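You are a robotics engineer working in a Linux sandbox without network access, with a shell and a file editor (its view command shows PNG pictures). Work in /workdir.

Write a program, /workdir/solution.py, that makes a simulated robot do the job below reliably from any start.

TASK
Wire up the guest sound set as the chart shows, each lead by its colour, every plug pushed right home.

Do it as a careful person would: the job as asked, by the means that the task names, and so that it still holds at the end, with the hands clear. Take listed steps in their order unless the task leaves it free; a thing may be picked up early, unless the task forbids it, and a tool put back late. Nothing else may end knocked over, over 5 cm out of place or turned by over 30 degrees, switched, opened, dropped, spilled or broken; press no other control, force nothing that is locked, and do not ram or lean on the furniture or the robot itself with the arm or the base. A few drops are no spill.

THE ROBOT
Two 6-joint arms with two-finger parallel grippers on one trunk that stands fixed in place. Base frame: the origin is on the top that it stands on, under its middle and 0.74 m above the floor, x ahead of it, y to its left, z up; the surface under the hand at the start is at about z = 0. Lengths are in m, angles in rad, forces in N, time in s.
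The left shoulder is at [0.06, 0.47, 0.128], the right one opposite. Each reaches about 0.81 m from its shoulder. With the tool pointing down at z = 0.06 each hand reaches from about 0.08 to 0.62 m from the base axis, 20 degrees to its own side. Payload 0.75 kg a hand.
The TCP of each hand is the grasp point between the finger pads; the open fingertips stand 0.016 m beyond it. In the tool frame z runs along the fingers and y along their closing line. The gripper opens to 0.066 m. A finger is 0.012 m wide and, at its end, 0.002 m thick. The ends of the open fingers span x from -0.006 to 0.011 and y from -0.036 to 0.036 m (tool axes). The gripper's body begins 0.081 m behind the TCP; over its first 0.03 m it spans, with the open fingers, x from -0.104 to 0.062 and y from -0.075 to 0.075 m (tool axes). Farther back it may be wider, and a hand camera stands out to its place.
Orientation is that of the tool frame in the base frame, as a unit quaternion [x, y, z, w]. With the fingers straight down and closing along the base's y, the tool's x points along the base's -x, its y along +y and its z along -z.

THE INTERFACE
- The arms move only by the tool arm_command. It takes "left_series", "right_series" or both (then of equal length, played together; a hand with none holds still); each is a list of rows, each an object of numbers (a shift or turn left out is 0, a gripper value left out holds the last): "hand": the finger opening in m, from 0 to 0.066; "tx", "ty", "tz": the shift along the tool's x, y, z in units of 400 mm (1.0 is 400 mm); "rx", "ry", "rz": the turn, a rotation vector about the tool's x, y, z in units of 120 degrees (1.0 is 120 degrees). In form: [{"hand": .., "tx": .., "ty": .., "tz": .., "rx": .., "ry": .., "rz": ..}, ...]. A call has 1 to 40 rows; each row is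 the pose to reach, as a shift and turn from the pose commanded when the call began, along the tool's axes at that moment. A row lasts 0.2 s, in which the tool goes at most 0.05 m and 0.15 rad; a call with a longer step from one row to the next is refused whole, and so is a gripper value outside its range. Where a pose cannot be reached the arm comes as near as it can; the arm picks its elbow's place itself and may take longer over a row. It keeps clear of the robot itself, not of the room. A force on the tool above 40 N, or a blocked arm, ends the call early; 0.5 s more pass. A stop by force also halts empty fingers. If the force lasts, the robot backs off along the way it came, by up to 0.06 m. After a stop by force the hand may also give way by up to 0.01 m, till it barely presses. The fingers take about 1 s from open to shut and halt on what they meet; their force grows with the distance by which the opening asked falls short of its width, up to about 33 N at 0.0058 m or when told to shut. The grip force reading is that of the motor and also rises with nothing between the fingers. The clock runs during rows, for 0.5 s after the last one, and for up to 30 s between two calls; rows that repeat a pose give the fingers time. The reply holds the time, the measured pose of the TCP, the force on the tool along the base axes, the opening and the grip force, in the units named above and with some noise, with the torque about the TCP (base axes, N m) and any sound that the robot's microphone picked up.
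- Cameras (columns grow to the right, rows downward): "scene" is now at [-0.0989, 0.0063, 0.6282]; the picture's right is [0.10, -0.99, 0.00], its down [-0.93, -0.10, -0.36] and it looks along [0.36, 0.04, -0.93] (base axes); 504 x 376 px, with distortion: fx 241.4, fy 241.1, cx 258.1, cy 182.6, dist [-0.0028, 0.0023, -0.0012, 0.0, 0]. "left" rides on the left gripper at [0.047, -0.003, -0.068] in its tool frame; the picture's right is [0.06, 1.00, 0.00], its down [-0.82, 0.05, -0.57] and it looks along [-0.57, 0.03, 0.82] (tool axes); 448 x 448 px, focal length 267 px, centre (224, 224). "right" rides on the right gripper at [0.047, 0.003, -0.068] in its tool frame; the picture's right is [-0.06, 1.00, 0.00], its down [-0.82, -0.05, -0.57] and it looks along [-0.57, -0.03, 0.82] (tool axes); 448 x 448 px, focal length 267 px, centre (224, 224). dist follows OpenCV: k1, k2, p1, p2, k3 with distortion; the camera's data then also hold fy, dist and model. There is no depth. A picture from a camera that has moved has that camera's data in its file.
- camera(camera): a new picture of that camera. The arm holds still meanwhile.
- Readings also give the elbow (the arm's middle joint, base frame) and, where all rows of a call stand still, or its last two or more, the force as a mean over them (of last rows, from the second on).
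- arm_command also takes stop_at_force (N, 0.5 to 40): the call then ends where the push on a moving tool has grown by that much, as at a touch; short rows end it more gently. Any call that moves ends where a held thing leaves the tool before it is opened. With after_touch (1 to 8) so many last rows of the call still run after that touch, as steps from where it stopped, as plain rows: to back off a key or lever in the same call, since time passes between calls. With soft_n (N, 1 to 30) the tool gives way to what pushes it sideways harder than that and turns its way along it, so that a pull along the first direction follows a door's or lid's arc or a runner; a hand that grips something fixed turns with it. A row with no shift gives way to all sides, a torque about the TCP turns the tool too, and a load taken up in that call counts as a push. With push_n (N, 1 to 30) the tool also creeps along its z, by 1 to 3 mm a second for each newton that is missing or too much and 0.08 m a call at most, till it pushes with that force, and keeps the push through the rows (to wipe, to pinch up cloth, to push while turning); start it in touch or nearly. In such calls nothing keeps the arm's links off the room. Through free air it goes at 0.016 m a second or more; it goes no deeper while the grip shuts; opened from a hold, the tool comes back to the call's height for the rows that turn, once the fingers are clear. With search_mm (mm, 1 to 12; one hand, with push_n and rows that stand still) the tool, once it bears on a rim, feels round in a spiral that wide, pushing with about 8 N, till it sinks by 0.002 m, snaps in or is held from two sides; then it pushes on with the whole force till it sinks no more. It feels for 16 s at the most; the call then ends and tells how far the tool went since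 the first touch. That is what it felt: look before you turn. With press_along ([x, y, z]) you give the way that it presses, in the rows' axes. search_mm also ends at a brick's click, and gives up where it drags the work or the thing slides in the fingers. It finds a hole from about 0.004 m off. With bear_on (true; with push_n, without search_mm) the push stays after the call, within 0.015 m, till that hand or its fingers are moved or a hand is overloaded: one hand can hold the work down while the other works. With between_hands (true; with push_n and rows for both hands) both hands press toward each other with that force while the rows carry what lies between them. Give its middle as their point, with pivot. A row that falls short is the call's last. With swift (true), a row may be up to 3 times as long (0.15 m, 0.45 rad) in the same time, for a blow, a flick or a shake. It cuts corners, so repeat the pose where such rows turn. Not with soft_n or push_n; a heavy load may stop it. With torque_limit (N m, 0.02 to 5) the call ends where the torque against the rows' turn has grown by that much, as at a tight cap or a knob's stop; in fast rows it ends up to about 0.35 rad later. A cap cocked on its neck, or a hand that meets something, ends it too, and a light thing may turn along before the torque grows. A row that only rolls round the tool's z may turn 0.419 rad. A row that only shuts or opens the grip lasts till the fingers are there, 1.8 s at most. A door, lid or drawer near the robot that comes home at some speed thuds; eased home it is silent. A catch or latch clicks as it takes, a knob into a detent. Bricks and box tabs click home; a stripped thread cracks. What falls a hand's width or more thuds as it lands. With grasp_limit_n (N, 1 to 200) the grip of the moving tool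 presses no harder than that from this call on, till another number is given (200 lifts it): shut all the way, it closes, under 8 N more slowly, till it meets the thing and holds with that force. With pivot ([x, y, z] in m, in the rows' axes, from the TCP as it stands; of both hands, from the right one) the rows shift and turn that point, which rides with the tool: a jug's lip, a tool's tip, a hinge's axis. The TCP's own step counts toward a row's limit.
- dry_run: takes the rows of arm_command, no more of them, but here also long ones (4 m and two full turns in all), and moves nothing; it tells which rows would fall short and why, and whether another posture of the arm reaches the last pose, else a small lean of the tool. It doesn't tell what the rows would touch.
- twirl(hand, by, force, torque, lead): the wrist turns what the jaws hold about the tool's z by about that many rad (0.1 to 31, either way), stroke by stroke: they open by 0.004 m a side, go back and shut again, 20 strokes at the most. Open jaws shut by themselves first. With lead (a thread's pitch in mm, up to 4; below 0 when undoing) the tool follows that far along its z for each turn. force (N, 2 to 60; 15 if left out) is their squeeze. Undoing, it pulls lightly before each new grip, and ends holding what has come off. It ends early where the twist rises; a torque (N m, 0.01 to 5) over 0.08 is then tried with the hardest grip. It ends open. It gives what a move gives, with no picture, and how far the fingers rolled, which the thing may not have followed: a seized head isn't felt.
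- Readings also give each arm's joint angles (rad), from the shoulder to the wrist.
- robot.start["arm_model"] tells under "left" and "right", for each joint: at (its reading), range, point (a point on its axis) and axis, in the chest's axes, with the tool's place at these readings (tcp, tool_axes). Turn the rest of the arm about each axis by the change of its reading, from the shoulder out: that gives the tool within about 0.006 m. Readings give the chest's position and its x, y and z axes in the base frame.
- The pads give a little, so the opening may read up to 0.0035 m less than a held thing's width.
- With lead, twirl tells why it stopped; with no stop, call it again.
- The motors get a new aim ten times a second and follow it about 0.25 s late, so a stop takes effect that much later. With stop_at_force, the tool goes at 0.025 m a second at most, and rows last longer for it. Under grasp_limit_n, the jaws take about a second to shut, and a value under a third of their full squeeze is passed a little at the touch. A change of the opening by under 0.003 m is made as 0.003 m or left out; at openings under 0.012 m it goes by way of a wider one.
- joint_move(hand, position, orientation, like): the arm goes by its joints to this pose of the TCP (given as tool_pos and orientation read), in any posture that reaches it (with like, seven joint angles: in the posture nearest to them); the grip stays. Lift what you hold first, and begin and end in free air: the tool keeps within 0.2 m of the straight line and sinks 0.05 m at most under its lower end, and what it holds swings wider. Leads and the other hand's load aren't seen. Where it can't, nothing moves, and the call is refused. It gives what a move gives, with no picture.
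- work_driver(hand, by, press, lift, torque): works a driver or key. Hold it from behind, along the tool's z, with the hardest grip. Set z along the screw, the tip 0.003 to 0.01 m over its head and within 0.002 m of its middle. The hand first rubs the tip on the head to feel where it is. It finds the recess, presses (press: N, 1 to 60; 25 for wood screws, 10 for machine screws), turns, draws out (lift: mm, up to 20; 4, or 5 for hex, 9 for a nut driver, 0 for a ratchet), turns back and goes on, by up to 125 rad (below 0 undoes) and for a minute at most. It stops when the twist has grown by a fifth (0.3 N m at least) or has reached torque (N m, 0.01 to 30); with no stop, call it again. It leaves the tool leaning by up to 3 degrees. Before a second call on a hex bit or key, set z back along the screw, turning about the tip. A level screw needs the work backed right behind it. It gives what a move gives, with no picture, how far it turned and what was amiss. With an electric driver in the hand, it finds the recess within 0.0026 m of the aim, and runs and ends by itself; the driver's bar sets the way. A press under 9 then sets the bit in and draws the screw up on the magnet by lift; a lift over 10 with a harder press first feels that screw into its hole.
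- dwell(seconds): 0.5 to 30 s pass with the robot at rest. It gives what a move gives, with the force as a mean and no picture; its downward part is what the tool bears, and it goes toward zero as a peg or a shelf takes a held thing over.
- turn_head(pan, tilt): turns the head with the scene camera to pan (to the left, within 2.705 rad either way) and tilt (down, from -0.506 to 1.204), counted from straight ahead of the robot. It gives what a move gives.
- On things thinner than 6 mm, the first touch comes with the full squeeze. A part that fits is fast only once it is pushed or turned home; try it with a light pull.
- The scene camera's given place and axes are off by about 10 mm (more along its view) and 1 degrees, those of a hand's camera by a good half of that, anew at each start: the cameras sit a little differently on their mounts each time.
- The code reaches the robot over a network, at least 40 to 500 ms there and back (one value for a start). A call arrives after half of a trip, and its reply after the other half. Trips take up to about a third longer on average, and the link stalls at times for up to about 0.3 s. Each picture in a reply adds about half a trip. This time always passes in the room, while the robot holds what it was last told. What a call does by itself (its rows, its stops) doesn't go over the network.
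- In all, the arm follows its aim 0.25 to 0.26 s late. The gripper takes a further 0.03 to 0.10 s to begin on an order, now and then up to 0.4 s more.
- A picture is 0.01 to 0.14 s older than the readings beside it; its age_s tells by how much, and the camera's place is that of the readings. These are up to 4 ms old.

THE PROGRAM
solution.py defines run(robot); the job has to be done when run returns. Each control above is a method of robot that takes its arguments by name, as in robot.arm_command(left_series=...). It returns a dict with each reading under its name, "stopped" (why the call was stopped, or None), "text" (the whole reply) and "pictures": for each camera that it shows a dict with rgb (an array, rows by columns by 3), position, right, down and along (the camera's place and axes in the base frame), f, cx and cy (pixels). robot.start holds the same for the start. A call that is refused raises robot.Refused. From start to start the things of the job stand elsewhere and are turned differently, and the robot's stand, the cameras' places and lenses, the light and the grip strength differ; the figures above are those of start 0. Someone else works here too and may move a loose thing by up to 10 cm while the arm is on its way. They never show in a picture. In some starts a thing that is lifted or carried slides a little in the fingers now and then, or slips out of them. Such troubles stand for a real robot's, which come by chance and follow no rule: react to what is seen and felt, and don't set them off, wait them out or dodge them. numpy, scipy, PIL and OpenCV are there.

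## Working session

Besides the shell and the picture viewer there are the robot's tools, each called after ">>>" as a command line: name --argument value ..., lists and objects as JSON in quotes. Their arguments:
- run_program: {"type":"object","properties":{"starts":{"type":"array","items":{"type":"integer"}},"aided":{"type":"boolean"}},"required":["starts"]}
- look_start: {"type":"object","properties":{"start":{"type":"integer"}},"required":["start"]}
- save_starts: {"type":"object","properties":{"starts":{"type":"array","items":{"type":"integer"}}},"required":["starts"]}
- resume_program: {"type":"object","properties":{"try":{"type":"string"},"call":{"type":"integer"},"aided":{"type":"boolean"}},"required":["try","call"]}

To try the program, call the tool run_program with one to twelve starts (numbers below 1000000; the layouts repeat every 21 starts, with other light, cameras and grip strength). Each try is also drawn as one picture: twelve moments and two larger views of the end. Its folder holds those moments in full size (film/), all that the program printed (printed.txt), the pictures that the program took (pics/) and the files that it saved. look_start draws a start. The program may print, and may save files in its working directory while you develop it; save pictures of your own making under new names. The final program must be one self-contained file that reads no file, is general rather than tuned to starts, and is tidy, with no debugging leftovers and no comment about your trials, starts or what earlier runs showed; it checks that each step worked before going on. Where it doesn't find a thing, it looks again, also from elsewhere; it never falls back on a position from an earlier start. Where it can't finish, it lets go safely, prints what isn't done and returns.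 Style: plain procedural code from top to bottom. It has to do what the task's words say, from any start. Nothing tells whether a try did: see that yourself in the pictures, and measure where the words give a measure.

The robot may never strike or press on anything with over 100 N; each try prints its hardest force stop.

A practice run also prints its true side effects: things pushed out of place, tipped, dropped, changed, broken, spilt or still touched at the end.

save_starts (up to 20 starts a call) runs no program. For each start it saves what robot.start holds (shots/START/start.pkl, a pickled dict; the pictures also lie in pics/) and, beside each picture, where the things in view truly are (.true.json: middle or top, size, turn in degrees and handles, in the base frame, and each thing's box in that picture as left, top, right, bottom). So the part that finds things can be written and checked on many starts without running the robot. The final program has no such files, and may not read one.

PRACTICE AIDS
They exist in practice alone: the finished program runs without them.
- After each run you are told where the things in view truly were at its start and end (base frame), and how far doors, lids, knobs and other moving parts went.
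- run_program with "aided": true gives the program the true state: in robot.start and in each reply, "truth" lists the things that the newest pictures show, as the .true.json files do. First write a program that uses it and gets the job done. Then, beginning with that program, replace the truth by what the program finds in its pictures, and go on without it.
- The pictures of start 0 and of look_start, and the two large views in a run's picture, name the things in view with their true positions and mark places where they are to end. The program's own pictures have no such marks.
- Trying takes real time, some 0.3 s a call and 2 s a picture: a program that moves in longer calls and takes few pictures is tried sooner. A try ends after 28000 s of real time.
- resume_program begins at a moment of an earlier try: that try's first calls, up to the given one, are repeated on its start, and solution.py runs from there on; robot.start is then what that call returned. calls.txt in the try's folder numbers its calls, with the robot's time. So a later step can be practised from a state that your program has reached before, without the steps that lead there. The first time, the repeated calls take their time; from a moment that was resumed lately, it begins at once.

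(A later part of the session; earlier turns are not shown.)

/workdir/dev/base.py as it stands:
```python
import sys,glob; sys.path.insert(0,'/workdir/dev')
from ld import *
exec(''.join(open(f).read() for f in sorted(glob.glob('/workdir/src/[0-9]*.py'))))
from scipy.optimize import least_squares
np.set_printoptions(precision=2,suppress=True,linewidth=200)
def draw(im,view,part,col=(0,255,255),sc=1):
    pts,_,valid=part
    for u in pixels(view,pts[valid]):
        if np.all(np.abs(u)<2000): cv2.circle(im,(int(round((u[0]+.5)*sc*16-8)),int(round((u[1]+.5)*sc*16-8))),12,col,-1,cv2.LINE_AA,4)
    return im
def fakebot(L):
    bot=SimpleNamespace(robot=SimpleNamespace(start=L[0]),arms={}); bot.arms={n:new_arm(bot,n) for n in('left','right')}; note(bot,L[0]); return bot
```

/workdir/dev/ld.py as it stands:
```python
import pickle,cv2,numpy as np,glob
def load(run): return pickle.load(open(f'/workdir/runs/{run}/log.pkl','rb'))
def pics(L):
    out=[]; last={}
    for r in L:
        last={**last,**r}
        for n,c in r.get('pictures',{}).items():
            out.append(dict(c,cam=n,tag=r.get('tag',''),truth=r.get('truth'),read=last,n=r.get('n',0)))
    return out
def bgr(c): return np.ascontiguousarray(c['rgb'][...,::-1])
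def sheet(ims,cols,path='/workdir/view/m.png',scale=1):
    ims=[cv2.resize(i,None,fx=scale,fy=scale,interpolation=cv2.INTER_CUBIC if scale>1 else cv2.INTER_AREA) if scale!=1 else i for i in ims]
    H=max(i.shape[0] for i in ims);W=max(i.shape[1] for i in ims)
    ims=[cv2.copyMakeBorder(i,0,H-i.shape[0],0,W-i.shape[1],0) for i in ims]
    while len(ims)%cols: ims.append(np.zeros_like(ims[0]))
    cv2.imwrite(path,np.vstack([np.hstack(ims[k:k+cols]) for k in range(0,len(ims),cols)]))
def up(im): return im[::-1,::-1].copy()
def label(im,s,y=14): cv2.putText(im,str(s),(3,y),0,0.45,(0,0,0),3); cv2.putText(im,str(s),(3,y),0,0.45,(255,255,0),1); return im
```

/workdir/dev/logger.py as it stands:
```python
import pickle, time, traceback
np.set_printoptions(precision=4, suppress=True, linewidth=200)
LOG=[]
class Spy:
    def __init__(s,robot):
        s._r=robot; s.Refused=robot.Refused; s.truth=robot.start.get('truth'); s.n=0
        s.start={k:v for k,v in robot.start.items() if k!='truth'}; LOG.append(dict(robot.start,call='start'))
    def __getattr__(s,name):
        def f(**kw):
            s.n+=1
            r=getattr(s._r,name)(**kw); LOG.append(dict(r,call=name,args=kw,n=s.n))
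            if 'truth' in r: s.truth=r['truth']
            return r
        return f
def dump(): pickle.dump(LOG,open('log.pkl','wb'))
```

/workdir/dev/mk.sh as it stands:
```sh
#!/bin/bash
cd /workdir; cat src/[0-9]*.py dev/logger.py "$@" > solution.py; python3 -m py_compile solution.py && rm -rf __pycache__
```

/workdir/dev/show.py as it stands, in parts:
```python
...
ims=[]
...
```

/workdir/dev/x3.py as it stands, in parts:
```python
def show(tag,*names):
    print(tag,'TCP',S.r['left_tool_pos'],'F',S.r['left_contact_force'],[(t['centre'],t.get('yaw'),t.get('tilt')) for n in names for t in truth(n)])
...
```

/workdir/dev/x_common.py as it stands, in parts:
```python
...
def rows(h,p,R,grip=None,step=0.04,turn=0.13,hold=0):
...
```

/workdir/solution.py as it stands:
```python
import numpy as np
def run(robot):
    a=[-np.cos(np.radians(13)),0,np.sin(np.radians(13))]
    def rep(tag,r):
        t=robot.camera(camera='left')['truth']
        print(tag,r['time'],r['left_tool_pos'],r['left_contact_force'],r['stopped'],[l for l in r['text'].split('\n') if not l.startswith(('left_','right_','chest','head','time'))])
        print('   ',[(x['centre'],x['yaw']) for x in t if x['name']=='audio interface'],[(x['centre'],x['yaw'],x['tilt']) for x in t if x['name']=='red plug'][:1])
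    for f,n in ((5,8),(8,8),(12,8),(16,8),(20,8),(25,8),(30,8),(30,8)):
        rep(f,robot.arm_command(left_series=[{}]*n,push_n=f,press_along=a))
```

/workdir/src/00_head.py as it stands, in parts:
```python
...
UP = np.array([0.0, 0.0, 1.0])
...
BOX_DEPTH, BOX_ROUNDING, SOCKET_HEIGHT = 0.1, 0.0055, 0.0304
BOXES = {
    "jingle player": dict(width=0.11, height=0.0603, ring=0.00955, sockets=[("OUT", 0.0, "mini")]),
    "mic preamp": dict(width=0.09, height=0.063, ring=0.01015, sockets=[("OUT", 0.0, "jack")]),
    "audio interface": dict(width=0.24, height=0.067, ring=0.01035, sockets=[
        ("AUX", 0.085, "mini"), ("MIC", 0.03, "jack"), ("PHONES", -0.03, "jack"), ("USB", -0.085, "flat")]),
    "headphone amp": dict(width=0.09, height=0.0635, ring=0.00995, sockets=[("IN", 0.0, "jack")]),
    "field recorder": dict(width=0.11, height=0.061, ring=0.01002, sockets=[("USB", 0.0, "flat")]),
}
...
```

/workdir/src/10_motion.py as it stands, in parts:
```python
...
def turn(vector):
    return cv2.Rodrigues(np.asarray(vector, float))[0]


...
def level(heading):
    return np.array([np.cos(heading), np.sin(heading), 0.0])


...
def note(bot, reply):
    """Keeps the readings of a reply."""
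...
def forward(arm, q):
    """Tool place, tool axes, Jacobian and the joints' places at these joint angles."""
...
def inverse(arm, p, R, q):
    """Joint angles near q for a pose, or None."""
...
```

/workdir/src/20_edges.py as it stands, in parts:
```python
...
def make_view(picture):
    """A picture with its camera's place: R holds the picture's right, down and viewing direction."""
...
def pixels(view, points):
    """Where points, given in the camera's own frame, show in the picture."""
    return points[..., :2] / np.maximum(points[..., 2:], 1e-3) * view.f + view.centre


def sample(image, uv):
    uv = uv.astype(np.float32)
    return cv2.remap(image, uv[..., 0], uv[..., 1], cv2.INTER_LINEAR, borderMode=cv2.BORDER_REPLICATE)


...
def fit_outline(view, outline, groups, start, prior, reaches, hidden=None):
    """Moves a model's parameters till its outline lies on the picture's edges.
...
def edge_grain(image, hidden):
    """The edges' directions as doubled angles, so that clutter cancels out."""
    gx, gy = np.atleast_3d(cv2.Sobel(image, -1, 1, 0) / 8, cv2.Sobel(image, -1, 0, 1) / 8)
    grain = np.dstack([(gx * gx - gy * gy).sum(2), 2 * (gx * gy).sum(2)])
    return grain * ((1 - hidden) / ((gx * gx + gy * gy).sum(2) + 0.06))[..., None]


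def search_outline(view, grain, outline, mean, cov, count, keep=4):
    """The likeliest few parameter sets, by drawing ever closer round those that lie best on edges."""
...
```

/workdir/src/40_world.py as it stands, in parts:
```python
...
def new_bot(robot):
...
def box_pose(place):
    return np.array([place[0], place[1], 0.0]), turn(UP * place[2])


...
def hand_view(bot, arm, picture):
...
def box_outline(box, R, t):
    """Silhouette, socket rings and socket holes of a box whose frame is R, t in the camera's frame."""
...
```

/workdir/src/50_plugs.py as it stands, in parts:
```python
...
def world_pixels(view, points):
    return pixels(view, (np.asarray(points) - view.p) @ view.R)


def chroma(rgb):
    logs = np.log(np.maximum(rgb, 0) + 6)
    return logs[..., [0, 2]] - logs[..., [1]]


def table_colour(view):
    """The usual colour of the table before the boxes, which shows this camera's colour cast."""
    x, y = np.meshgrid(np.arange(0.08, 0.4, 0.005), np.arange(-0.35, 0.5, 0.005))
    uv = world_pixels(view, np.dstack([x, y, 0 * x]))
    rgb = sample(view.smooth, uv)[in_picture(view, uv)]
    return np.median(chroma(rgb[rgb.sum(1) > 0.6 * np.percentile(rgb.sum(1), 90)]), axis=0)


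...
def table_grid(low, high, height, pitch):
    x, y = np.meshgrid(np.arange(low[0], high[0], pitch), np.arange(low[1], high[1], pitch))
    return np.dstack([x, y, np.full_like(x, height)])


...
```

View /workdir/view/m.png

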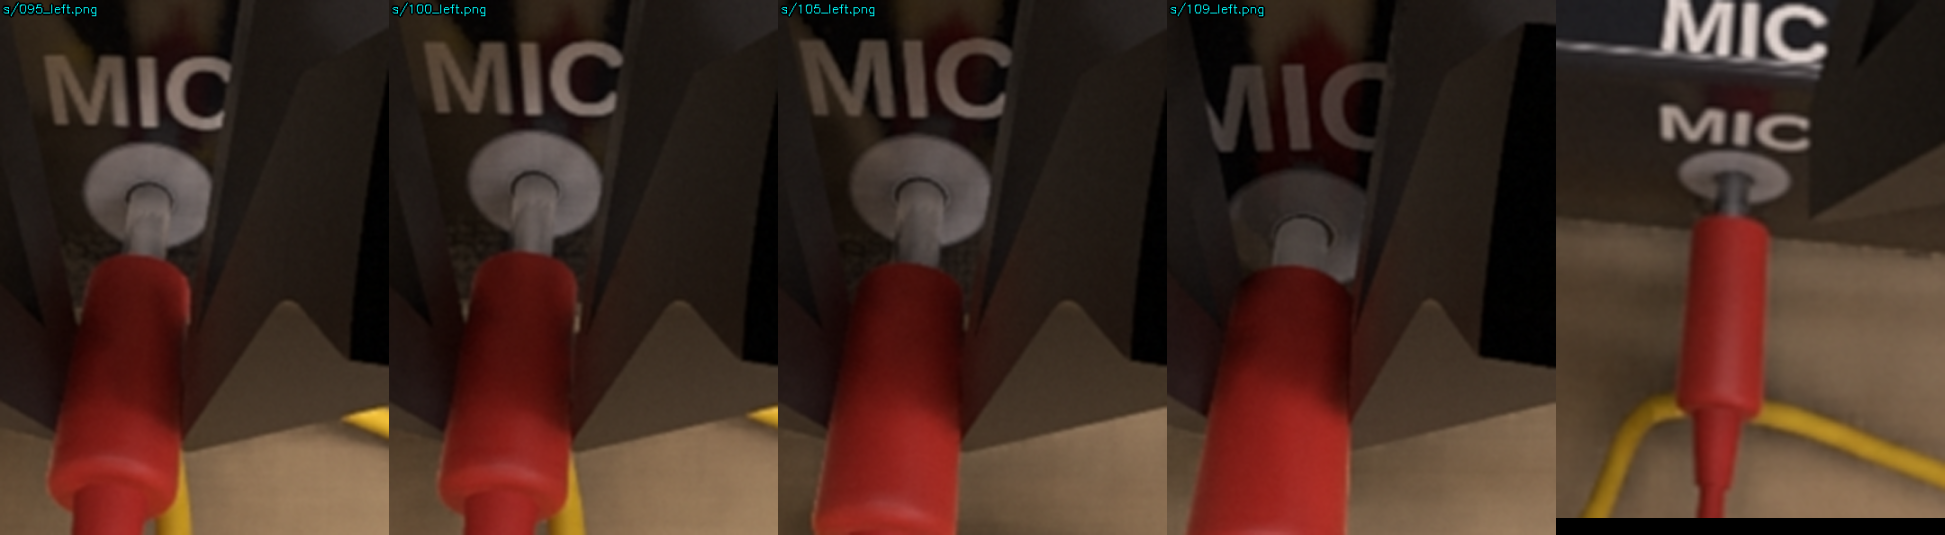

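View /workdir/runs/011_start0/film.png

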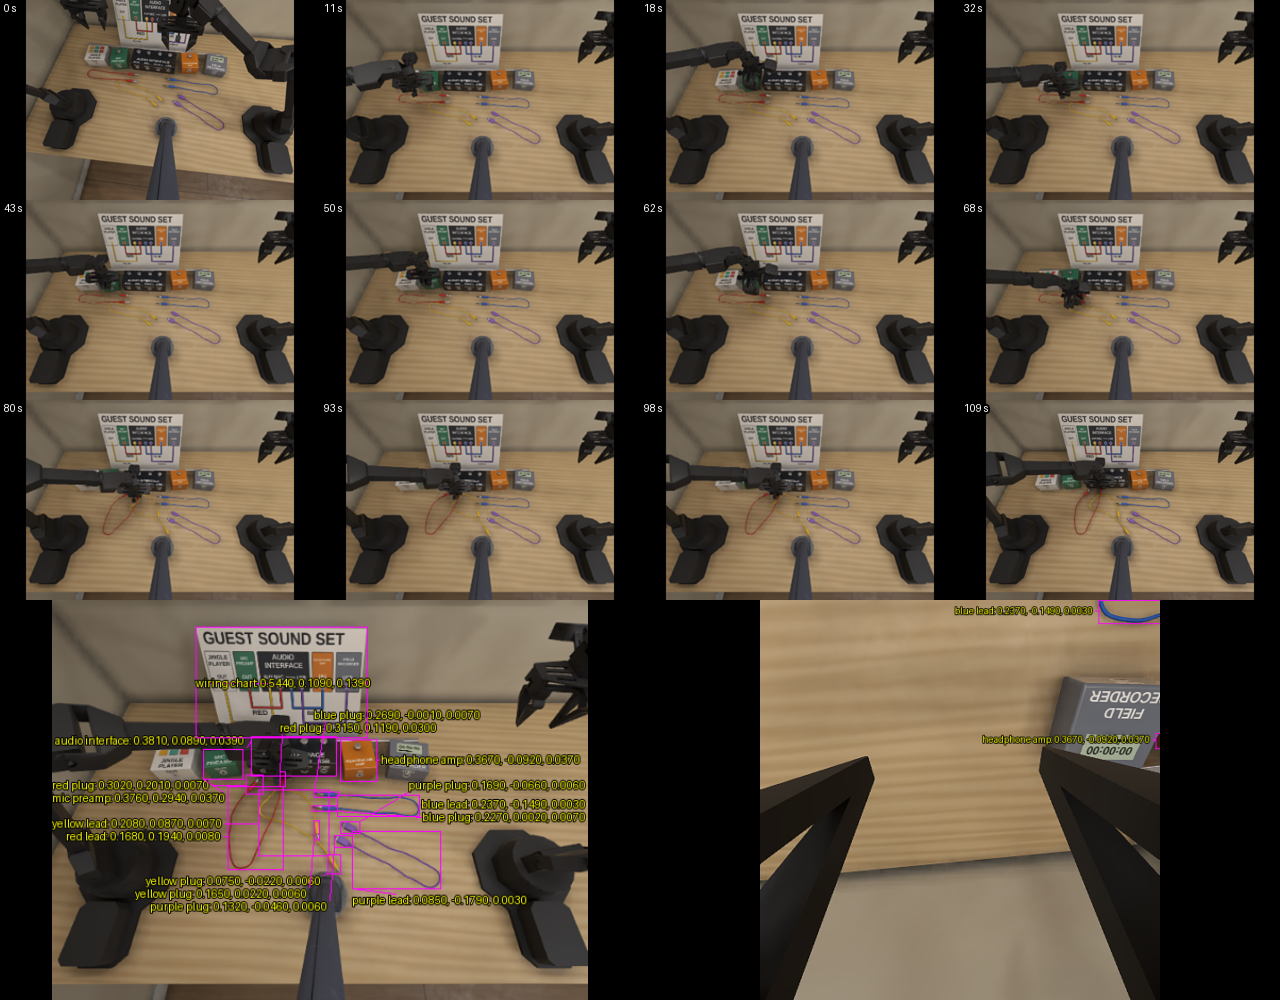

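```bash
cd /workdir && sed -i 's/for f,n in .*/for f,n in ((8,8),(12,8),(16,8),(20,8),(20,8),(25,8),(25,8)):/; s/push_n=f,press_along=a/push_n=f,soft_n=1,press_along=a/; s/,\[l for l in r\[.text.\].*$/,r.get("heard"),[l for l in r["text"].split("\\n") if not l.startswith(("left","right_","chest","head","time","stops"))])/' solution.py && cat > dev/stiff.py <<'E'
exec(open('/workdir/dev/base.py').read())
X=[];Y=[]
for run in('010_start0','008_start4','008_start9','007_start0'):
    L=load(run); bot=fakebot(L)
    for h,arm in bot.arms.items():
        note(bot,L[0]); cmd=(arm.p,arm.R); last=None
        for r in L[1:]:
            if r['call']!='arm_command': continue
            note(bot,r); rows=r['args'].get(h+'_series')
            if not rows: continue
            if r['stopped']: cmd=(arm.p,arm.R); last=None; continue
            w=rows[-1]; cmd=(cmd[0]+cmd[1]@(np.array([w.get(k,0) for k in('tx','ty','tz')])*.4),cmd[1]@turn(np.array([w.get(k,0) for k in('rx','ry','rz')])*np.radians(120)))
            qc=inverse(arm,*cmd,arm.q)
            if qc is None: last=None; continue
            J=forward(arm,arm.q)[2]; tau=J.T@np.r_[r[h+'_contact_force'],r[h+'_moment']]; e=qc-arm.q
            if last is not None and np.abs(arm.q-last[2]).max()<.1: X.append(e-last[0]); Y.append(tau-last[1])
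            last=(e,tau,arm.q)
X,Y=np.array(X),np.array(Y); print(len(X))
for j in range(6):
    k=-(X[:,j]@Y[:,j])/(X[:,j]@X[:,j]); print(j,'K %.1f'%k,'corr %.2f'%np.corrcoef(X[:,j],Y[:,j])[0,1],'res %.3f'%(Y[:,j]+k*X[:,j]).std(),'band torque %.3f'%(k*DEAD_BAND[j]))
E
python3 dev/stiff.py
```

```text
Traceback (most recent call last):
  File "/workdir/dev/stiff.py", line 8, in <module>
    if r['call']!='arm_command': continue
       ~^^^^^^^^
KeyError: 'call'
```

>>> resume_program --try "010_start0" --call 75 --aided true

```text
start 0: the program ran to its end; ended at 107 s after 14 calls; force stops 0; side effects: guest red lead a is still touched; guest interface is still touched; guest yellow lead is still touched; picture: runs/012_start0/film.png
truly, at the start (base frame, m): yellow lead middle [0.189, 0.186, 0.003]; yellow plug middle [0.116, 0.069, 0.006], turned 144.0 degrees; yellow plug middle [0.149, 0.044, 0.006], turned 144.0 degrees; red lead middle [0.261, 0.361, 0.003]; red plug middle [0.237, 0.211, 0.007], turned 179.0 degrees; red plug middle [0.279, 0.21, 0.007], turned 179.0 degrees; blue lead middle [0.237, -0.149, 0.003]; blue plug middle [0.227, 0.002, 0.007], turned -4.0 degrees; blue plug middle [0.269, -0.001, 0.007], turned -4.0 degrees; purple lead middle [0.085, -0.179, 0.003]; purple plug middle [0.132, -0.046, 0.006], turned -28.0 degrees; purple plug middle [0.169, -0.066, 0.006], turned -28.0 degrees; mic preamp middle [0.358, 0.292, 0.037], turned -83.0 degrees; jingle player middle [0.366, 0.423, 0.032], turned -87.0 degrees; headphone amp middle [0.367, -0.092, 0.037], turned -85.0 degrees; audio interface middle [0.359, 0.101, 0.039], turned -92.0 degrees
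truly, at the end (base frame, m): yellow lead middle [0.227, 0.081, 0.008]; yellow plug middle [0.075, -0.023, 0.006], turned 122.0 degrees; yellow plug middle [0.181, 0.028, 0.006], turned 103.0 degrees; red lead middle [0.171, 0.201, 0.009]; red plug middle [0.321, 0.129, 0.03], turned -93.0 degrees; red plug middle [0.3, 0.201, 0.007], turned -128.0 degrees; blue lead middle [0.237, -0.149, 0.003]; blue plug middle [0.227, 0.002, 0.007], turned -4.0 degrees; blue plug middle [0.269, -0.001, 0.007], turned -4.0 degrees; purple lead middle [0.085, -0.179, 0.003]; purple plug middle [0.132, -0.046, 0.006], turned -28.0 degrees; purple plug middle [0.169, -0.066, 0.006], turned -28.0 degrees; audio interface middle [0.375, 0.096, 0.039], turned -93.0 degrees; mic preamp middle [0.376, 0.294, 0.037], turned -83.0 degrees; wiring chart middle [0.544, 0.109, 0.139], turned -91.0 degrees; headphone amp middle [0.367, -0.092, 0.037], turned -85.0 degrees
8 90.2 [0.2756, 0.1375, 0.0397] [-9.6, 7.6, 3.4] None None []
    [([0.359, 0.101, 0.039], -92.0)] [([0.286, 0.133, 0.03], -91.0, 91)]
12 92.9 [0.2763, 0.1378, 0.0388] [-13.6, 6.9, 1.4] None None []
    [([0.359, 0.101, 0.039], -92.0)] [([0.287, 0.133, 0.029], -92.0, 92)]
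16 95.6 [0.2828, 0.1379, 0.0393] [-16.5, 4.6, 1.5] None None []
    [([0.359, 0.101, 0.039], -92.0)] [([0.293, 0.133, 0.03], -93.0, 91)]
20 98.2 [0.2972, 0.1378, 0.0394] [-19.1, 8.3, 3.7] None None []
    [([0.369, 0.098, 0.039], -95.0)] [([0.307, 0.133, 0.03], -94.0, 90)]
20 100.9 [0.2993, 0.1376, 0.0392] [-20.8, 6.0, 2.2] None None []
    [([0.371, 0.098, 0.039], -95.0)] [([0.308, 0.133, 0.03], -94.0, 90)]
25 103.6 [0.3122, 0.134, 0.0394] [-25.2, 4.4, 4.1] None snap ['heard: snap']
    [([0.374, 0.097, 0.039], -93.0)] [([0.321, 0.13, 0.03], -93.0, 90)]
25 106.2 [0.3128, 0.133, 0.0399] [-30.1, 6.5, 4.5] None None []
    [([0.375, 0.096, 0.039], -93.0)] [([0.321, 0.129, 0.03], -93.0, 90)]
```

```bash
cd /workdir
sed -i "s/if r\['call'\]!='arm_command'/if r.get('call')!='arm_command'/" dev/stiff.py; python3 dev/stiff.py
cat > dev/v2.py <<'E'
exec(open('/workdir/dev/base.py').read())
M=pickle.load(open('dev/mounts.pkl','rb')); run='008_start4'; L=load(run); bot=new_bot(SimpleNamespace(start=L[0])); P=pics(L); ims=[]
bot.state[:6]=np.radians([-.5,-.75,1,3,-2,0]); bot.state[6:12]=np.radians([-2.1,-.4,.2,4.2,.6,-1.1])
for tag in('high yellow','mid yellow','high purple','high red'):
    c=[c for c in P if c['tag']==tag][0]; arm=bot.arms[c['cam']]; arm.mount=M[run,c['cam']]; note(bot,c['read']); v=hand_view(bot,arm,c)
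    im=cv2.resize(np.clip(255*(bgr(c)/255)**.6,0,255).astype('u1'),None,fx=1.6,fy=1.6)
    a=np.linspace(0,6.28,60)
    for r,z,col in((.05,0,(0,255,0)),(.05,.03,(0,255,255)),(.035,.07,(255,0,0)),(.025,.12,(255,0,255))):
        pts=(np.c_[r*np.cos(a),r*np.sin(a),z+0*a]-v.p)@v.R; draw(im,v,(pts,0,pts[:,2]>.01),col,1.6)
    for z,col in((0,(0,255,0)),(.02,(0,255,255)),(.04,(0,0,255))):
        pts=(np.c_[.48+0*a,a/6.28-.5,z+0*a]-v.p)@v.R; draw(im,v,(pts,0,pts[:,2]>.01),col,1.6)
    ims.append(up(im))
sheet(ims,2)
E
python3 dev/v2.py
```

```text
42
0 K 56.5 corr -0.79 res 0.375 band torque 0.328
1 K 47.5 corr -0.57 res 0.686 band torque 0.427
2 K 173.9 corr -0.81 res 0.814 band torque 1.183
3 K 30.2 corr -0.55 res 0.284 band torque 0.079
4 K 63.7 corr -0.37 res 0.896 band torque 0.108
5 K 6.4 corr -0.45 res 0.084 band torque 0.036
```

View /workdir/view/m.png

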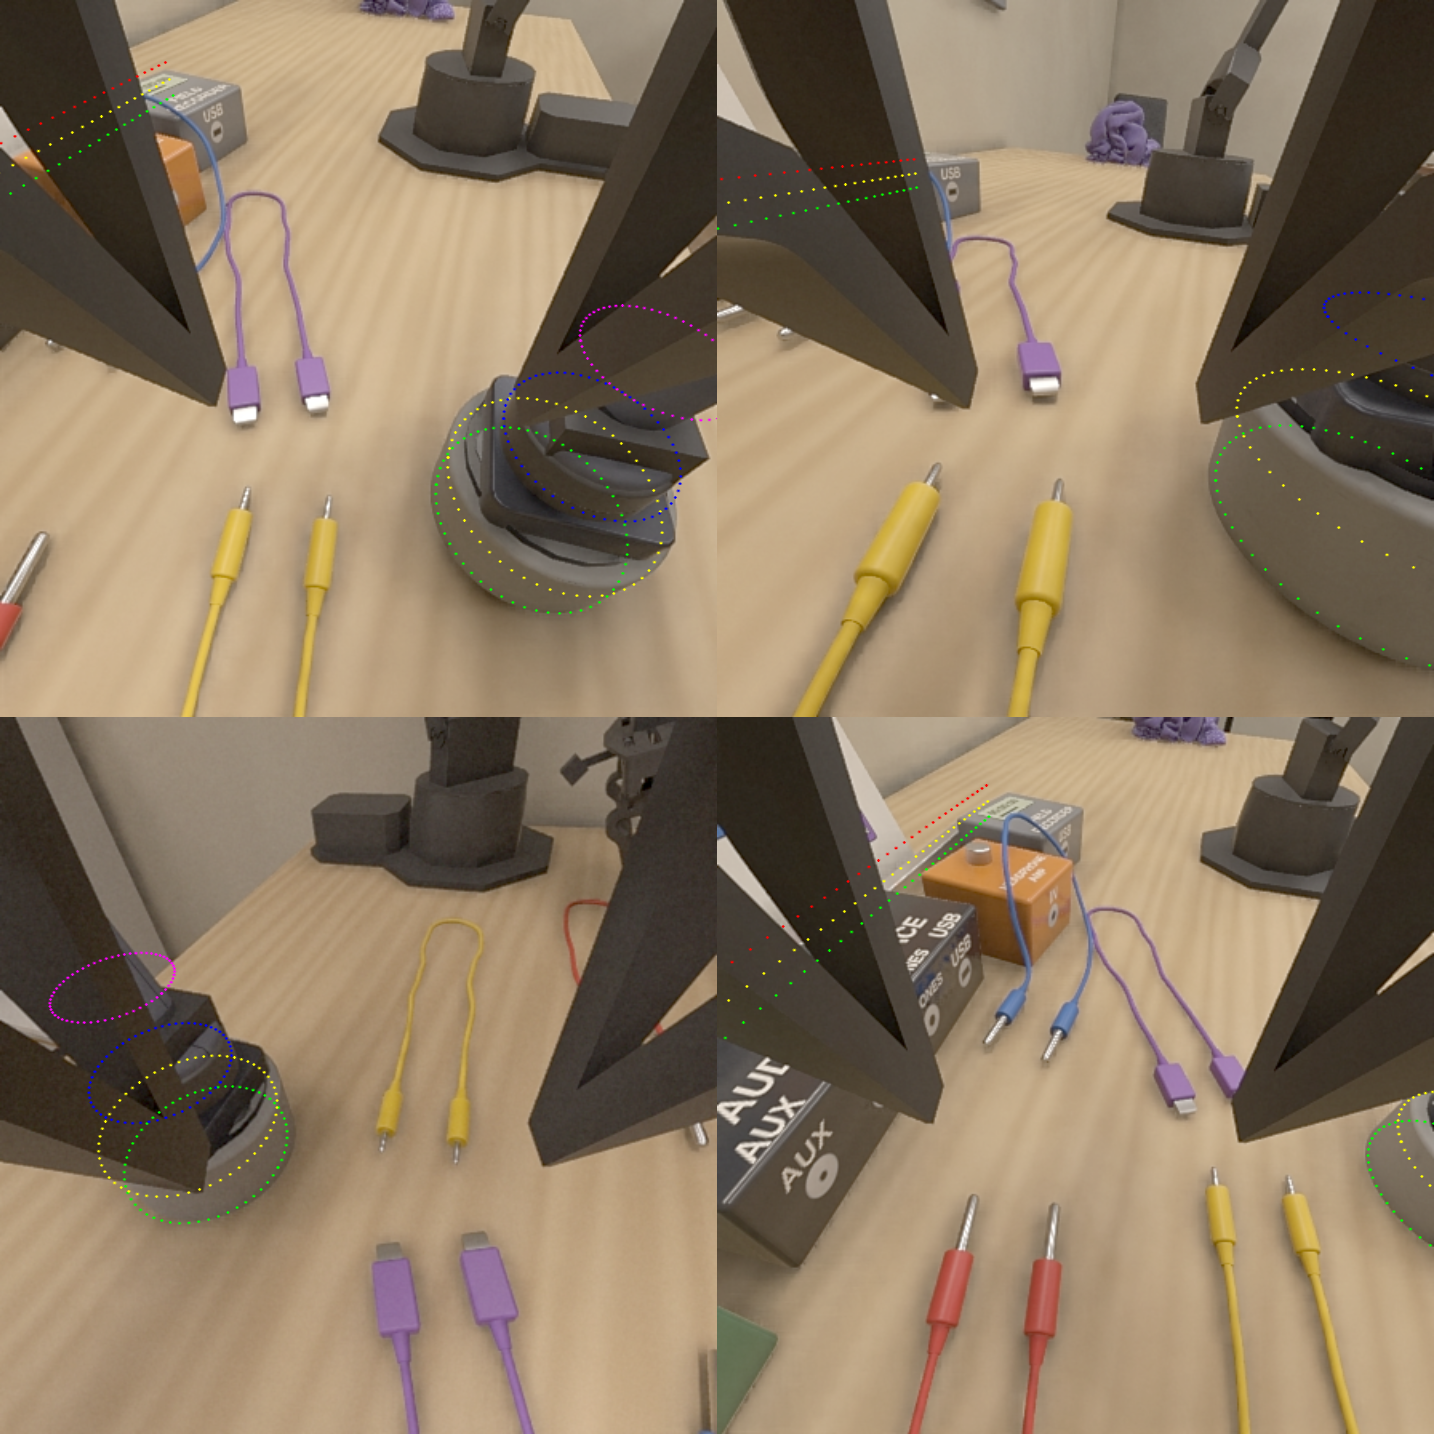

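```bash
cd /workdir && cat > dev/small.py <<'E'
exec(open('/workdir/dev/base.py').read())
np.set_printoptions(precision=1,suppress=True,linewidth=200)
run,h,lo,hi=sys.argv[1],sys.argv[2],int(sys.argv[3]),int(sys.argv[4])
L=load(run); bot=fakebot(L); arm=bot.arms[h]; cmd=(arm.p,arm.R); q0=arm.q; qc0=arm.q
for r in L[1:]:
    if r.get('call')!='arm_command': continue
    note(bot,r); rows=r['args'].get(h+'_series')
    if not rows: continue
    w=rows[-1]; cmd=(cmd[0]+cmd[1]@(np.array([w.get(k,0) for k in('tx','ty','tz')])*.4),cmd[1]@turn(np.array([w.get(k,0) for k in('rx','ry','rz')])*np.radians(120)))
    if r['stopped']: cmd=(arm.p,arm.R)
    qc=inverse(arm,*cmd,arm.q)
    if lo<=r['n']<=hi: print(r['n'],'dcmd',(qc-qc0)*1000,'dq',(arm.q-q0)*1000,'lag',(qc-arm.q-sag(arm,arm.q))*1000)
    q0,qc0=arm.q,qc
E
python3 dev/small.py 010_start0 left 56 76; python3 dev/small.py 007_start7 left 1 60 | head -24
```

```text
56 dcmd [ 0.  0. -0. -0.  0.  0.] dq [14.  2. -2. 16.  0.  0.] lag [  0.8  30.5   4.7   0.1 -20.2  -5.2]
57 dcmd [ -24.5 -104.9  -38.8  -69.6  123.2   60.9] dq [-20. -74. -38. -76. 110.  57.] lag [-3.6 -0.7  4.5  6.5 -7.  -1.3]
60 dcmd [ 373.2  308.8 -346.2 -523.4  170.4 2273.7] dq [ 367.  299. -351. -523.  160. 2281.] lag [ 2.6 13.   9.2  6.1  3.5 -8.6]
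62 dcmd [-53.6 -22.9 -39.7  18.2  27.3 -70.3] dq [-44.   0. -30.  14.  32. -59.] lag [ -7.   -9.7  -0.4  10.2  -1.3 -20. ]
64 dcmd [-16.4  22.8 -10.4   3.7  -7.2 -25.5] dq [-15.   7. -12.   7.  -7. -30.] lag [ -8.4   6.2   1.3   7.   -1.4 -15.5]
66 dcmd [ -5.5 -18.6  -1.7   6.1   9.   -4.9] dq [-4. -5. -3.  3.  3. -5.] lag [ -9.9  -7.4   2.6  10.1   4.5 -15.4]
68 dcmd [-3.4 24.2 -2.3  7.2  4.7 -5. ] dq [-3.  5.  0.  6.  7. -2.] lag [-10.3  11.8   0.3  11.3   2.2 -18.3]
70 dcmd [-0.1  1.5 -2.1 -6.5 -6.3 -2.4] dq [ -4.   0.  -2.   1.   0. -14.] lag [-6.4 13.4  0.3  3.7 -4.1 -6.7]
72 dcmd [12.7  1.4 -2.   6.3 -1.  17.1] dq [ 2.  2. -2.  4.  0.  9.] lag [ 4.3 12.8  0.3  6.  -5.1  1.3]
74 dcmd [-24.3   7.  -10.4  -0.1   0.4 -28. ] dq [-14.   3.  -9.   3.  -1. -17.] lag [-6.1 16.8 -1.1  2.9 -3.7 -9.7]
76 dcmd [-16.8  11.6 -15.9   0.7   5.6 -23. ] dq [-12.  12. -19.  -1.  10. -18.] lag [-10.9  16.6   2.    4.6  -8.  -14.7]
```

```bash
cd /workdir && cat > dev/col1.py <<'E'
exec(open('/workdir/dev/base.py').read())
import json
def shots():
    for s in range(20):
        S=pickle.load(open(f'shots/{s}/start.pkl','rb')); T={}
        for f in glob.glob(f'shots/{s}/pics/*.true.json'):
            j=json.load(open(f)); j=j if isinstance(j,list) else j.get('things',j)
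            for t in j: T[t['name'],tuple(t['centre'])]=t
        yield s,S,list(T.values())
def place(t): H=np.radians(t['yaw']+90); return np.r_[(np.array(t['centre'])-.05*level(H))[:2],H]
if __name__=='__main__':
  R={n:[] for n in BOXES}; ims=[]
  for s,S,T in shots():
    v=make_view(S['pictures']['scene']); v.wood=table_colour(v)
    x,y=np.meshgrid(np.arange(.08,.3,.005),np.arange(-.3,.3,.005)); wl=np.median(sample(v.smooth,world_pixels(v,np.dstack([x,y,0*x]))).sum(2))
    for t in T:
        if t['name'] in BOXES:
            b=BOXES[t['name']]; p,Rb=box_pose(place(t)); a,c=np.meshgrid(np.linspace(.2,.8,7),np.linspace(-.35,.35,7)*b['width'])
            o=[]
            for pts in(np.dstack([a*.1,c,0*a+b['height']]),np.dstack([0*a,c,a*b['height']])):
                rgb=sample(v.smooth,world_pixels(v,pts@Rb.T+p)).reshape(-1,3); o+=[*np.median(chroma(rgb)-v.wood,0),np.log(np.median(rgb.sum(1))/wl)]
            R[t['name']].append(o)
    ims.append(label(bgr(S['pictures']['scene'])[20:230,80:440].copy(),s))
  for n in R: print(n,len(R[n]),'\n',np.percentile(R[n],[10,50,90],axis=0))
  sheet(ims,5)
E
python3 dev/col1.py
```

```text
jingle player 6 
 [[-0.11  0.17 -0.19 -0.11  0.18 -0.15]
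 [-0.09  0.18 -0.1  -0.1   0.2  -0.  ]
 [-0.07  0.2  -0.05 -0.08  0.22  0.04]]
mic preamp 20 
 [[-0.74  0.01 -0.82 -0.5  -0.06 -0.91]
 [-0.7   0.02 -0.76 -0.43 -0.02 -0.76]
 [-0.57  0.04 -0.67 -0.16  0.03 -0.5 ]]
audio interface 19 
 [[-0.16  0.28 -1.38 -0.09  0.05 -1.12]
 [-0.16  0.29 -1.22 -0.06  0.17 -0.9 ]
 [-0.14  0.3  -1.03 -0.02  0.21 -0.65]]
headphone amp 20 
 [[ 0.3  -0.76 -0.28  0.19 -0.53 -0.53]
 [ 0.35 -0.57 -0.22  0.33 -0.44 -0.4 ]
 [ 0.37 -0.46 -0.14  0.36 -0.17 -0.24]]
field recorder 8 
 [[-0.18  0.22 -0.14 -0.13  0.13 -0.51]
 [-0.16  0.28 -0.1  -0.09  0.22 -0.42]
 [-0.15  0.29 -0.05 -0.05  0.28 -0.25]]
```

View /workdir/view/m.png

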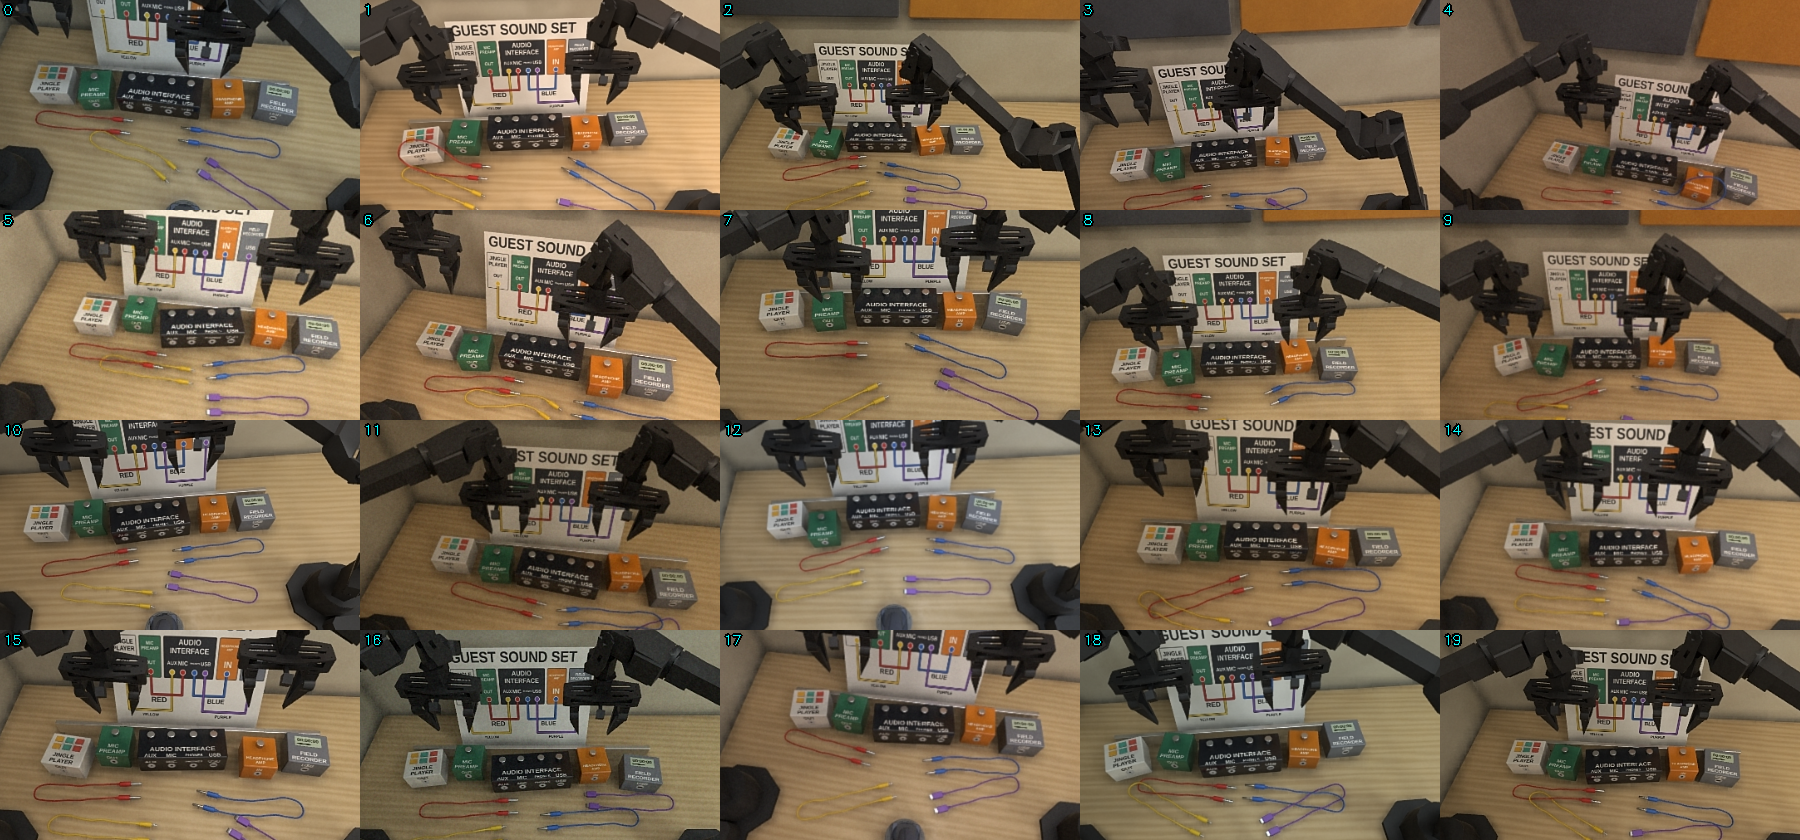

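```bash
cd /workdir && cat > src/55_scene.py <<'E'
# ---------------------------------------------------------------- the head's camera

def scene_view(bot):
    view = make_view(bot.robot.camera(camera="scene")["pictures"]["scene"])
    view.wood = table_colour(view)
    return view


def paint_share(view, paint):
    """How surely each pixel has a box's paint, judged against the table's colour and brightness."""
    shift, light = chroma(view.smooth) - view.wood, view.smooth.sum(2) + 1
    table = sample(light, world_pixels(view, table_grid((0.1, -0.3), (0.3, 0.35), 0.0, 0.005)))
    bright = np.log(light / np.median(table))
    ramp = lambda value, low, high: np.clip((value - low) / (high - low), 0, 1)
    share = {"green": ramp(shift @ [-0.9, -0.45], 0.12, 0.35), "orange": ramp(shift @ [0.5, -0.85], 0.15, 0.4),
             "black": ramp(bright, -0.45, -0.85) * ramp(shift @ [-0.9, -0.45], 0.35, 0.12),
             "grey": ramp(shift @ [-0.45, 0.89], 0.07, 0.17) * ramp(bright, -0.9, -0.6)}[paint]
    return share.astype(np.float32)


def find_box(view, box, right, left):
    """A box's x, y and heading in the head's picture, with y between right and left; or None."""
    share, w, h = paint_share(view, box.paint), box.width / 2, box.height
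    across, steps = np.linspace(-0.9 * w, 0.9 * w, 7), np.linspace(0.1, 0.9, 4)
    inside = np.array([[s * BOX_DEPTH, y, h] for s in steps for y in across]
                      + [[0.0, y, s * h] for s in steps[:3] for y in across])
    outside = np.array([[-0.01, y, 0.0] for y in across]
                       + [[s * BOX_DEPTH, side * (w + 0.01), 0.0] for s in steps for side in (1, -1)])
    grid, best = table_grid((0.2, right), (0.52, left), 0.0, 0.006).reshape(-1, 1, 3), (0.0, None)
    for heading in np.radians(np.arange(-24, 25, 8)):
        at = lambda points: sample(share, world_pixels(view, grid + points @ turn(UP * heading).T))
        score = at(inside).mean(1) - np.minimum(at(outside), at(outside + h * UP)).mean(1)
        best = max(best, (score.max(), np.r_[grid[score.argmax(), 0, :2], heading]), key=lambda pair: pair[0])
    if best[0] < 0.35:
        return None

    def outline(x):
        p, R = box_pose(x)
        return box_outline(box, view.R.T @ R, view.R.T @ (p - view.p))[:1]

    spread = np.array([0.006, 0.006, 0.12])
    start = search_outline(view, edge_grain(np.sqrt(view.smooth), 0 * share), outline, best[1], np.diag(spread ** 2), 2000)[0]
    return fit_outline(view, outline, [(view.smooth, False, 6, 1.0)], start, lambda x: (x - best[1]) / spread, (2, 2, 1))[0]


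def find_boxes(bot, view):
    """The boxes' places by name. The two pale boxes are told apart by the end of the row at which they stand."""
    places = {name: find_box(view, box, -0.45, 0.55) for name, box in bot.boxes.items() if box.paint != "grey"}
    if any(place is None for place in places.values()):
        return None
    ys = [place[1] for place in places.values()]
    places["jingle player"] = find_box(view, bot.boxes["jingle player"], max(ys) + 0.05, max(ys) + 0.27)
    places["field recorder"] = find_box(view, bot.boxes["field recorder"], min(ys) - 0.27, min(ys) - 0.05)
    return None if any(place is None for place in places.values()) else places


E
sed -i 's/"jingle player": dict(/&paint="grey", /; s/"mic preamp": dict(/&paint="green", /; s/"audio interface": dict(/&paint="black", /; s/"headphone amp": dict(/&paint="orange", /; s/"field recorder": dict(/&paint="grey", /' src/00_head.py
cat > dev/t_scene.py <<'E'
exec(open('/workdir/dev/col1.py').read().split("if __name__")[0])
import time; ims=[]; E=[]
for s,S,T in shots():
    bot=new_bot(SimpleNamespace(start=S)); v=make_view(S['pictures']['scene']); v.wood=table_colour(v); t0=time.time(); P=find_boxes(bot,v)
    im=bgr(S['pictures']['scene']).copy()
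    if P is None: print(s,'NONE')
    else:
        e=np.array([P[t['name']]-place(t) for t in T if t['name'] in BOXES]); E+=list(e)
        print(s,'mean',e[:,:2].mean(0)*1000,'max dev',np.abs(e[:,:2]-e[:,:2].mean(0)).max(0)*1000,'yaw',np.degrees(e[:,2]).round(),'%.1fs'%(time.time()-t0))
        for n,x in P.items():
            p,R=box_pose(x); pts=box_outline(bot.boxes[n],v.R.T@R,v.R.T@(p-v.p))[0]
            for u in pixels(v,pts[0][pts[2]]): im[int(round(u[1])),int(round(u[0]))]=(0,255,255)
    ims.append(label(im[70:250,80:440].copy(),s))
print(np.std(E,0)*[1000,1000,57]); sheet(ims,5)
E
python3 dev/t_scene.py
```

```text
0 mean [-19.99   1.26] max dev [0.79 0.76] yaw [0. 1. 0. 0.] 1.8s
1 mean [9.67 5.49] max dev [2.35 2.76] yaw [-0. -0.  1.  0.] 1.8s
2 mean [-4.21 14.53] max dev [1.47 7.23] yaw [0. 1. 1. 1.] 1.6s
3 NONE
4 mean [-1.6   8.55] max dev [3.53 0.83] yaw [0. 1. 1.] 1.4s
5 mean [31.81 -8.12] max dev [ 4.14 16.11] yaw [ 1. -0. -0.  0.] 1.6s
6 mean [-6.17 -3.62] max dev [6.31 3.44] yaw [-0.  1.  0.  2.] 1.6s
7 mean [-8.87  5.98] max dev [ 0.43 18.63] yaw [ 1. -0.  0.  1.] 1.4s
8 mean [-11.46   7.41] max dev [7.62 7.23] yaw [-1. -0. -2. -1.] 1.4s
9 mean [ -0.48 -16.22] max dev [2.67 4.73] yaw [ 1.  1. -0.  1.] 1.8s
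10 mean [ 8.57 35.3 ] max dev [ 2.26 33.97] yaw [1. 1. 0.] 1.5s
11 mean [-4.37  3.79] max dev [ 2.55 17.89] yaw [-0.  1.  0.] 1.6s
12 mean [ 18.12 -10.18] max dev [3.83 4.66] yaw [-2. -2. -0. -1.] 1.5s
13 mean [ 3.82 -3.81] max dev [1.06 9.89] yaw [ 2. -0. -1. -1.] 1.6s
14 mean [-8.   -4.43] max dev [1.43 0.45] yaw [1. 0. 0.] 1.3s
15 mean [-18.9   -5.46] max dev [1.98 1.11] yaw [ 0. -0. -1. -0.] 1.6s
16 mean [-10.93   4.43] max dev [2.97 0.99] yaw [-0. -0. -0.  0.] 1.5s
17 mean [ 9.84 -4.22] max dev [11.49  6.89] yaw [ 0. -4. -2. -1.] 1.5s
18 mean [19.3   1.74] max dev [1.89 5.11] yaw [-2.  1.  1.] 1.8s
19 mean [ -1.47 -14.29] max dev [ 4.01 25.25] yaw [ 5. -1. -1.] 1.5s
[13.62 13.85  1.17]
```

View /workdir/view/m.png

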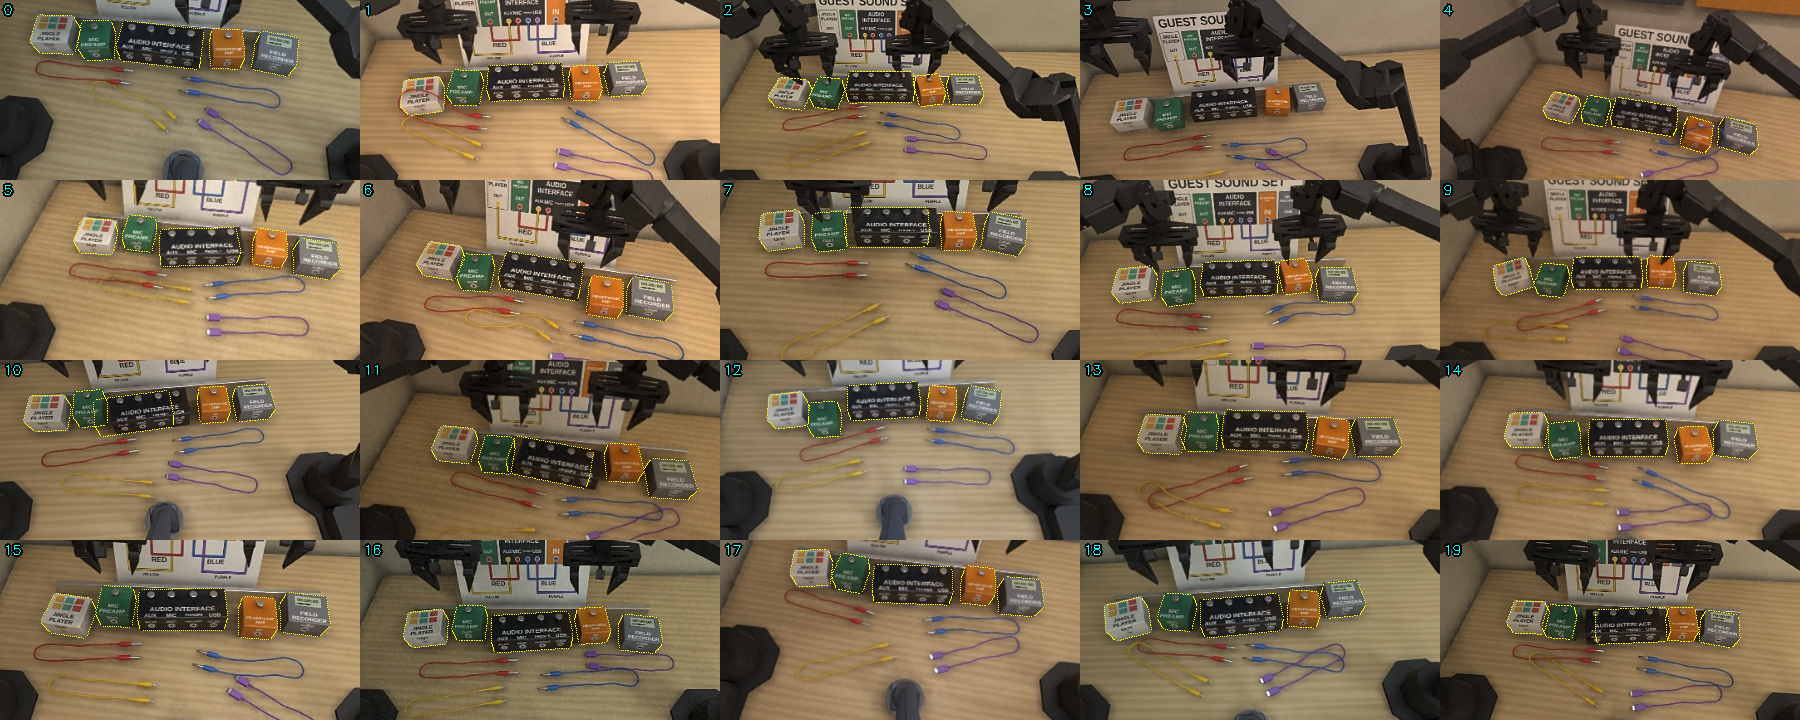

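```bash
cd /workdir && python3 - <<'E'
s=open('src/55_scene.py').read()
s=s.replace("    return share.astype(np.float32)","    share = cv2.morphologyEx(share.astype(np.float32), cv2.MORPH_OPEN, np.ones((2, 2), np.uint8))\n    return cv2.morphologyEx(share, cv2.MORPH_CLOSE, np.ones((5, 5), np.uint8))")
s=s.replace("across, steps = np.linspace(-0.9 * w, 0.9 * w, 7), np.linspace(0.1, 0.9, 4)","across, steps = np.arange(0.005 - w, w, 0.01), np.linspace(0.1, 0.9, 4)")
s=s.replace("[[-0.01, y, 0.0] for y in across]","[[-0.01, y, 0.0] for y in np.linspace(-w, w, 7)]")
s=s.replace("np.array([0.006, 0.006, 0.12])","np.array([0.006, 0.01, 0.12])")
s=s.replace("grid, best = table_grid((0.2, right), (0.52, left), 0.0, 0.006)","grid, best = table_grid((0.2, right), (0.5, left), 0.0, 0.007)")
open('src/55_scene.py','w').write(s)
E
python3 dev/t_scene.py
```

```text
0 mean [-20.01   1.41] max dev [0.72 0.84] yaw [ 0.  1.  0. -0.] 1.4s
1 mean [9.53 5.26] max dev [2.45 3.19] yaw [0. 0. 0. 1.] 1.5s
2 mean [-4.12 16.  ] max dev [1.76 6.82] yaw [ 0. -1.  1.  0.] 1.9s
3 mean [-17.43   6.27] max dev [1.45 7.06] yaw [-0. -1.  2.] 1.7s
4 mean [-1.85  8.34] max dev [3.69 0.43] yaw [0. 1. 1.] 1.4s
5 mean [28.   -8.09] max dev [ 5.28 16.02] yaw [-0. -0.  0.  0.] 1.5s
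6 mean [-6.42 -3.8 ] max dev [5.99 3.34] yaw [0. 1. 0. 2.] 1.3s
7 mean [-9.03  0.  ] max dev [0.45 3.76] yaw [1. 0. 0. 1.] 1.2s
8 mean [-11.81   7.53] max dev [8.21 6.18] yaw [-1. -0. -1. -1.] 1.3s
9 mean [ -0.62 -15.07] max dev [2.6  3.64] yaw [ 1.  1. -0.  0.] 1.5s
10 mean [ 9.16 18.98] max dev [1.41 5.7 ] yaw [ 1.  1. -0.] 1.3s
11 mean [-5.36 -5.14] max dev [1.72 0.66] yaw [0. 1. 1.] 1.5s
12 mean [17.86 -9.9 ] max dev [3.79 4.18] yaw [-2. -2. -1. -1.] 1.4s
13 mean [ 2.86 -7.37] max dev [1.9  6.47] yaw [ 2. -0. -1. -1.] 1.3s
14 mean [-8.06 -4.56] max dev [1.3  0.41] yaw [1. 1. 0.] 1.5s
15 mean [-18.9   -5.49] max dev [2.   1.09] yaw [ 0. -0. -1. -0.] 1.4s
16 mean [-11.1    4.71] max dev [2.91 1.37] yaw [-0.  0. -0. -0.] 1.4s
17 mean [10.06 -4.74] max dev [10.97  7.25] yaw [ 2. -4. -2. -1.] 1.3s
18 mean [18.97  2.4 ] max dev [2.22 4.4 ] yaw [-2.  1.  1.] 1.5s
19 mean [-2.44 -3.08] max dev [ 3.98 17.61] yaw [ 2.  5. -1.] 1.4s
[13.32  9.83  1.15]
```

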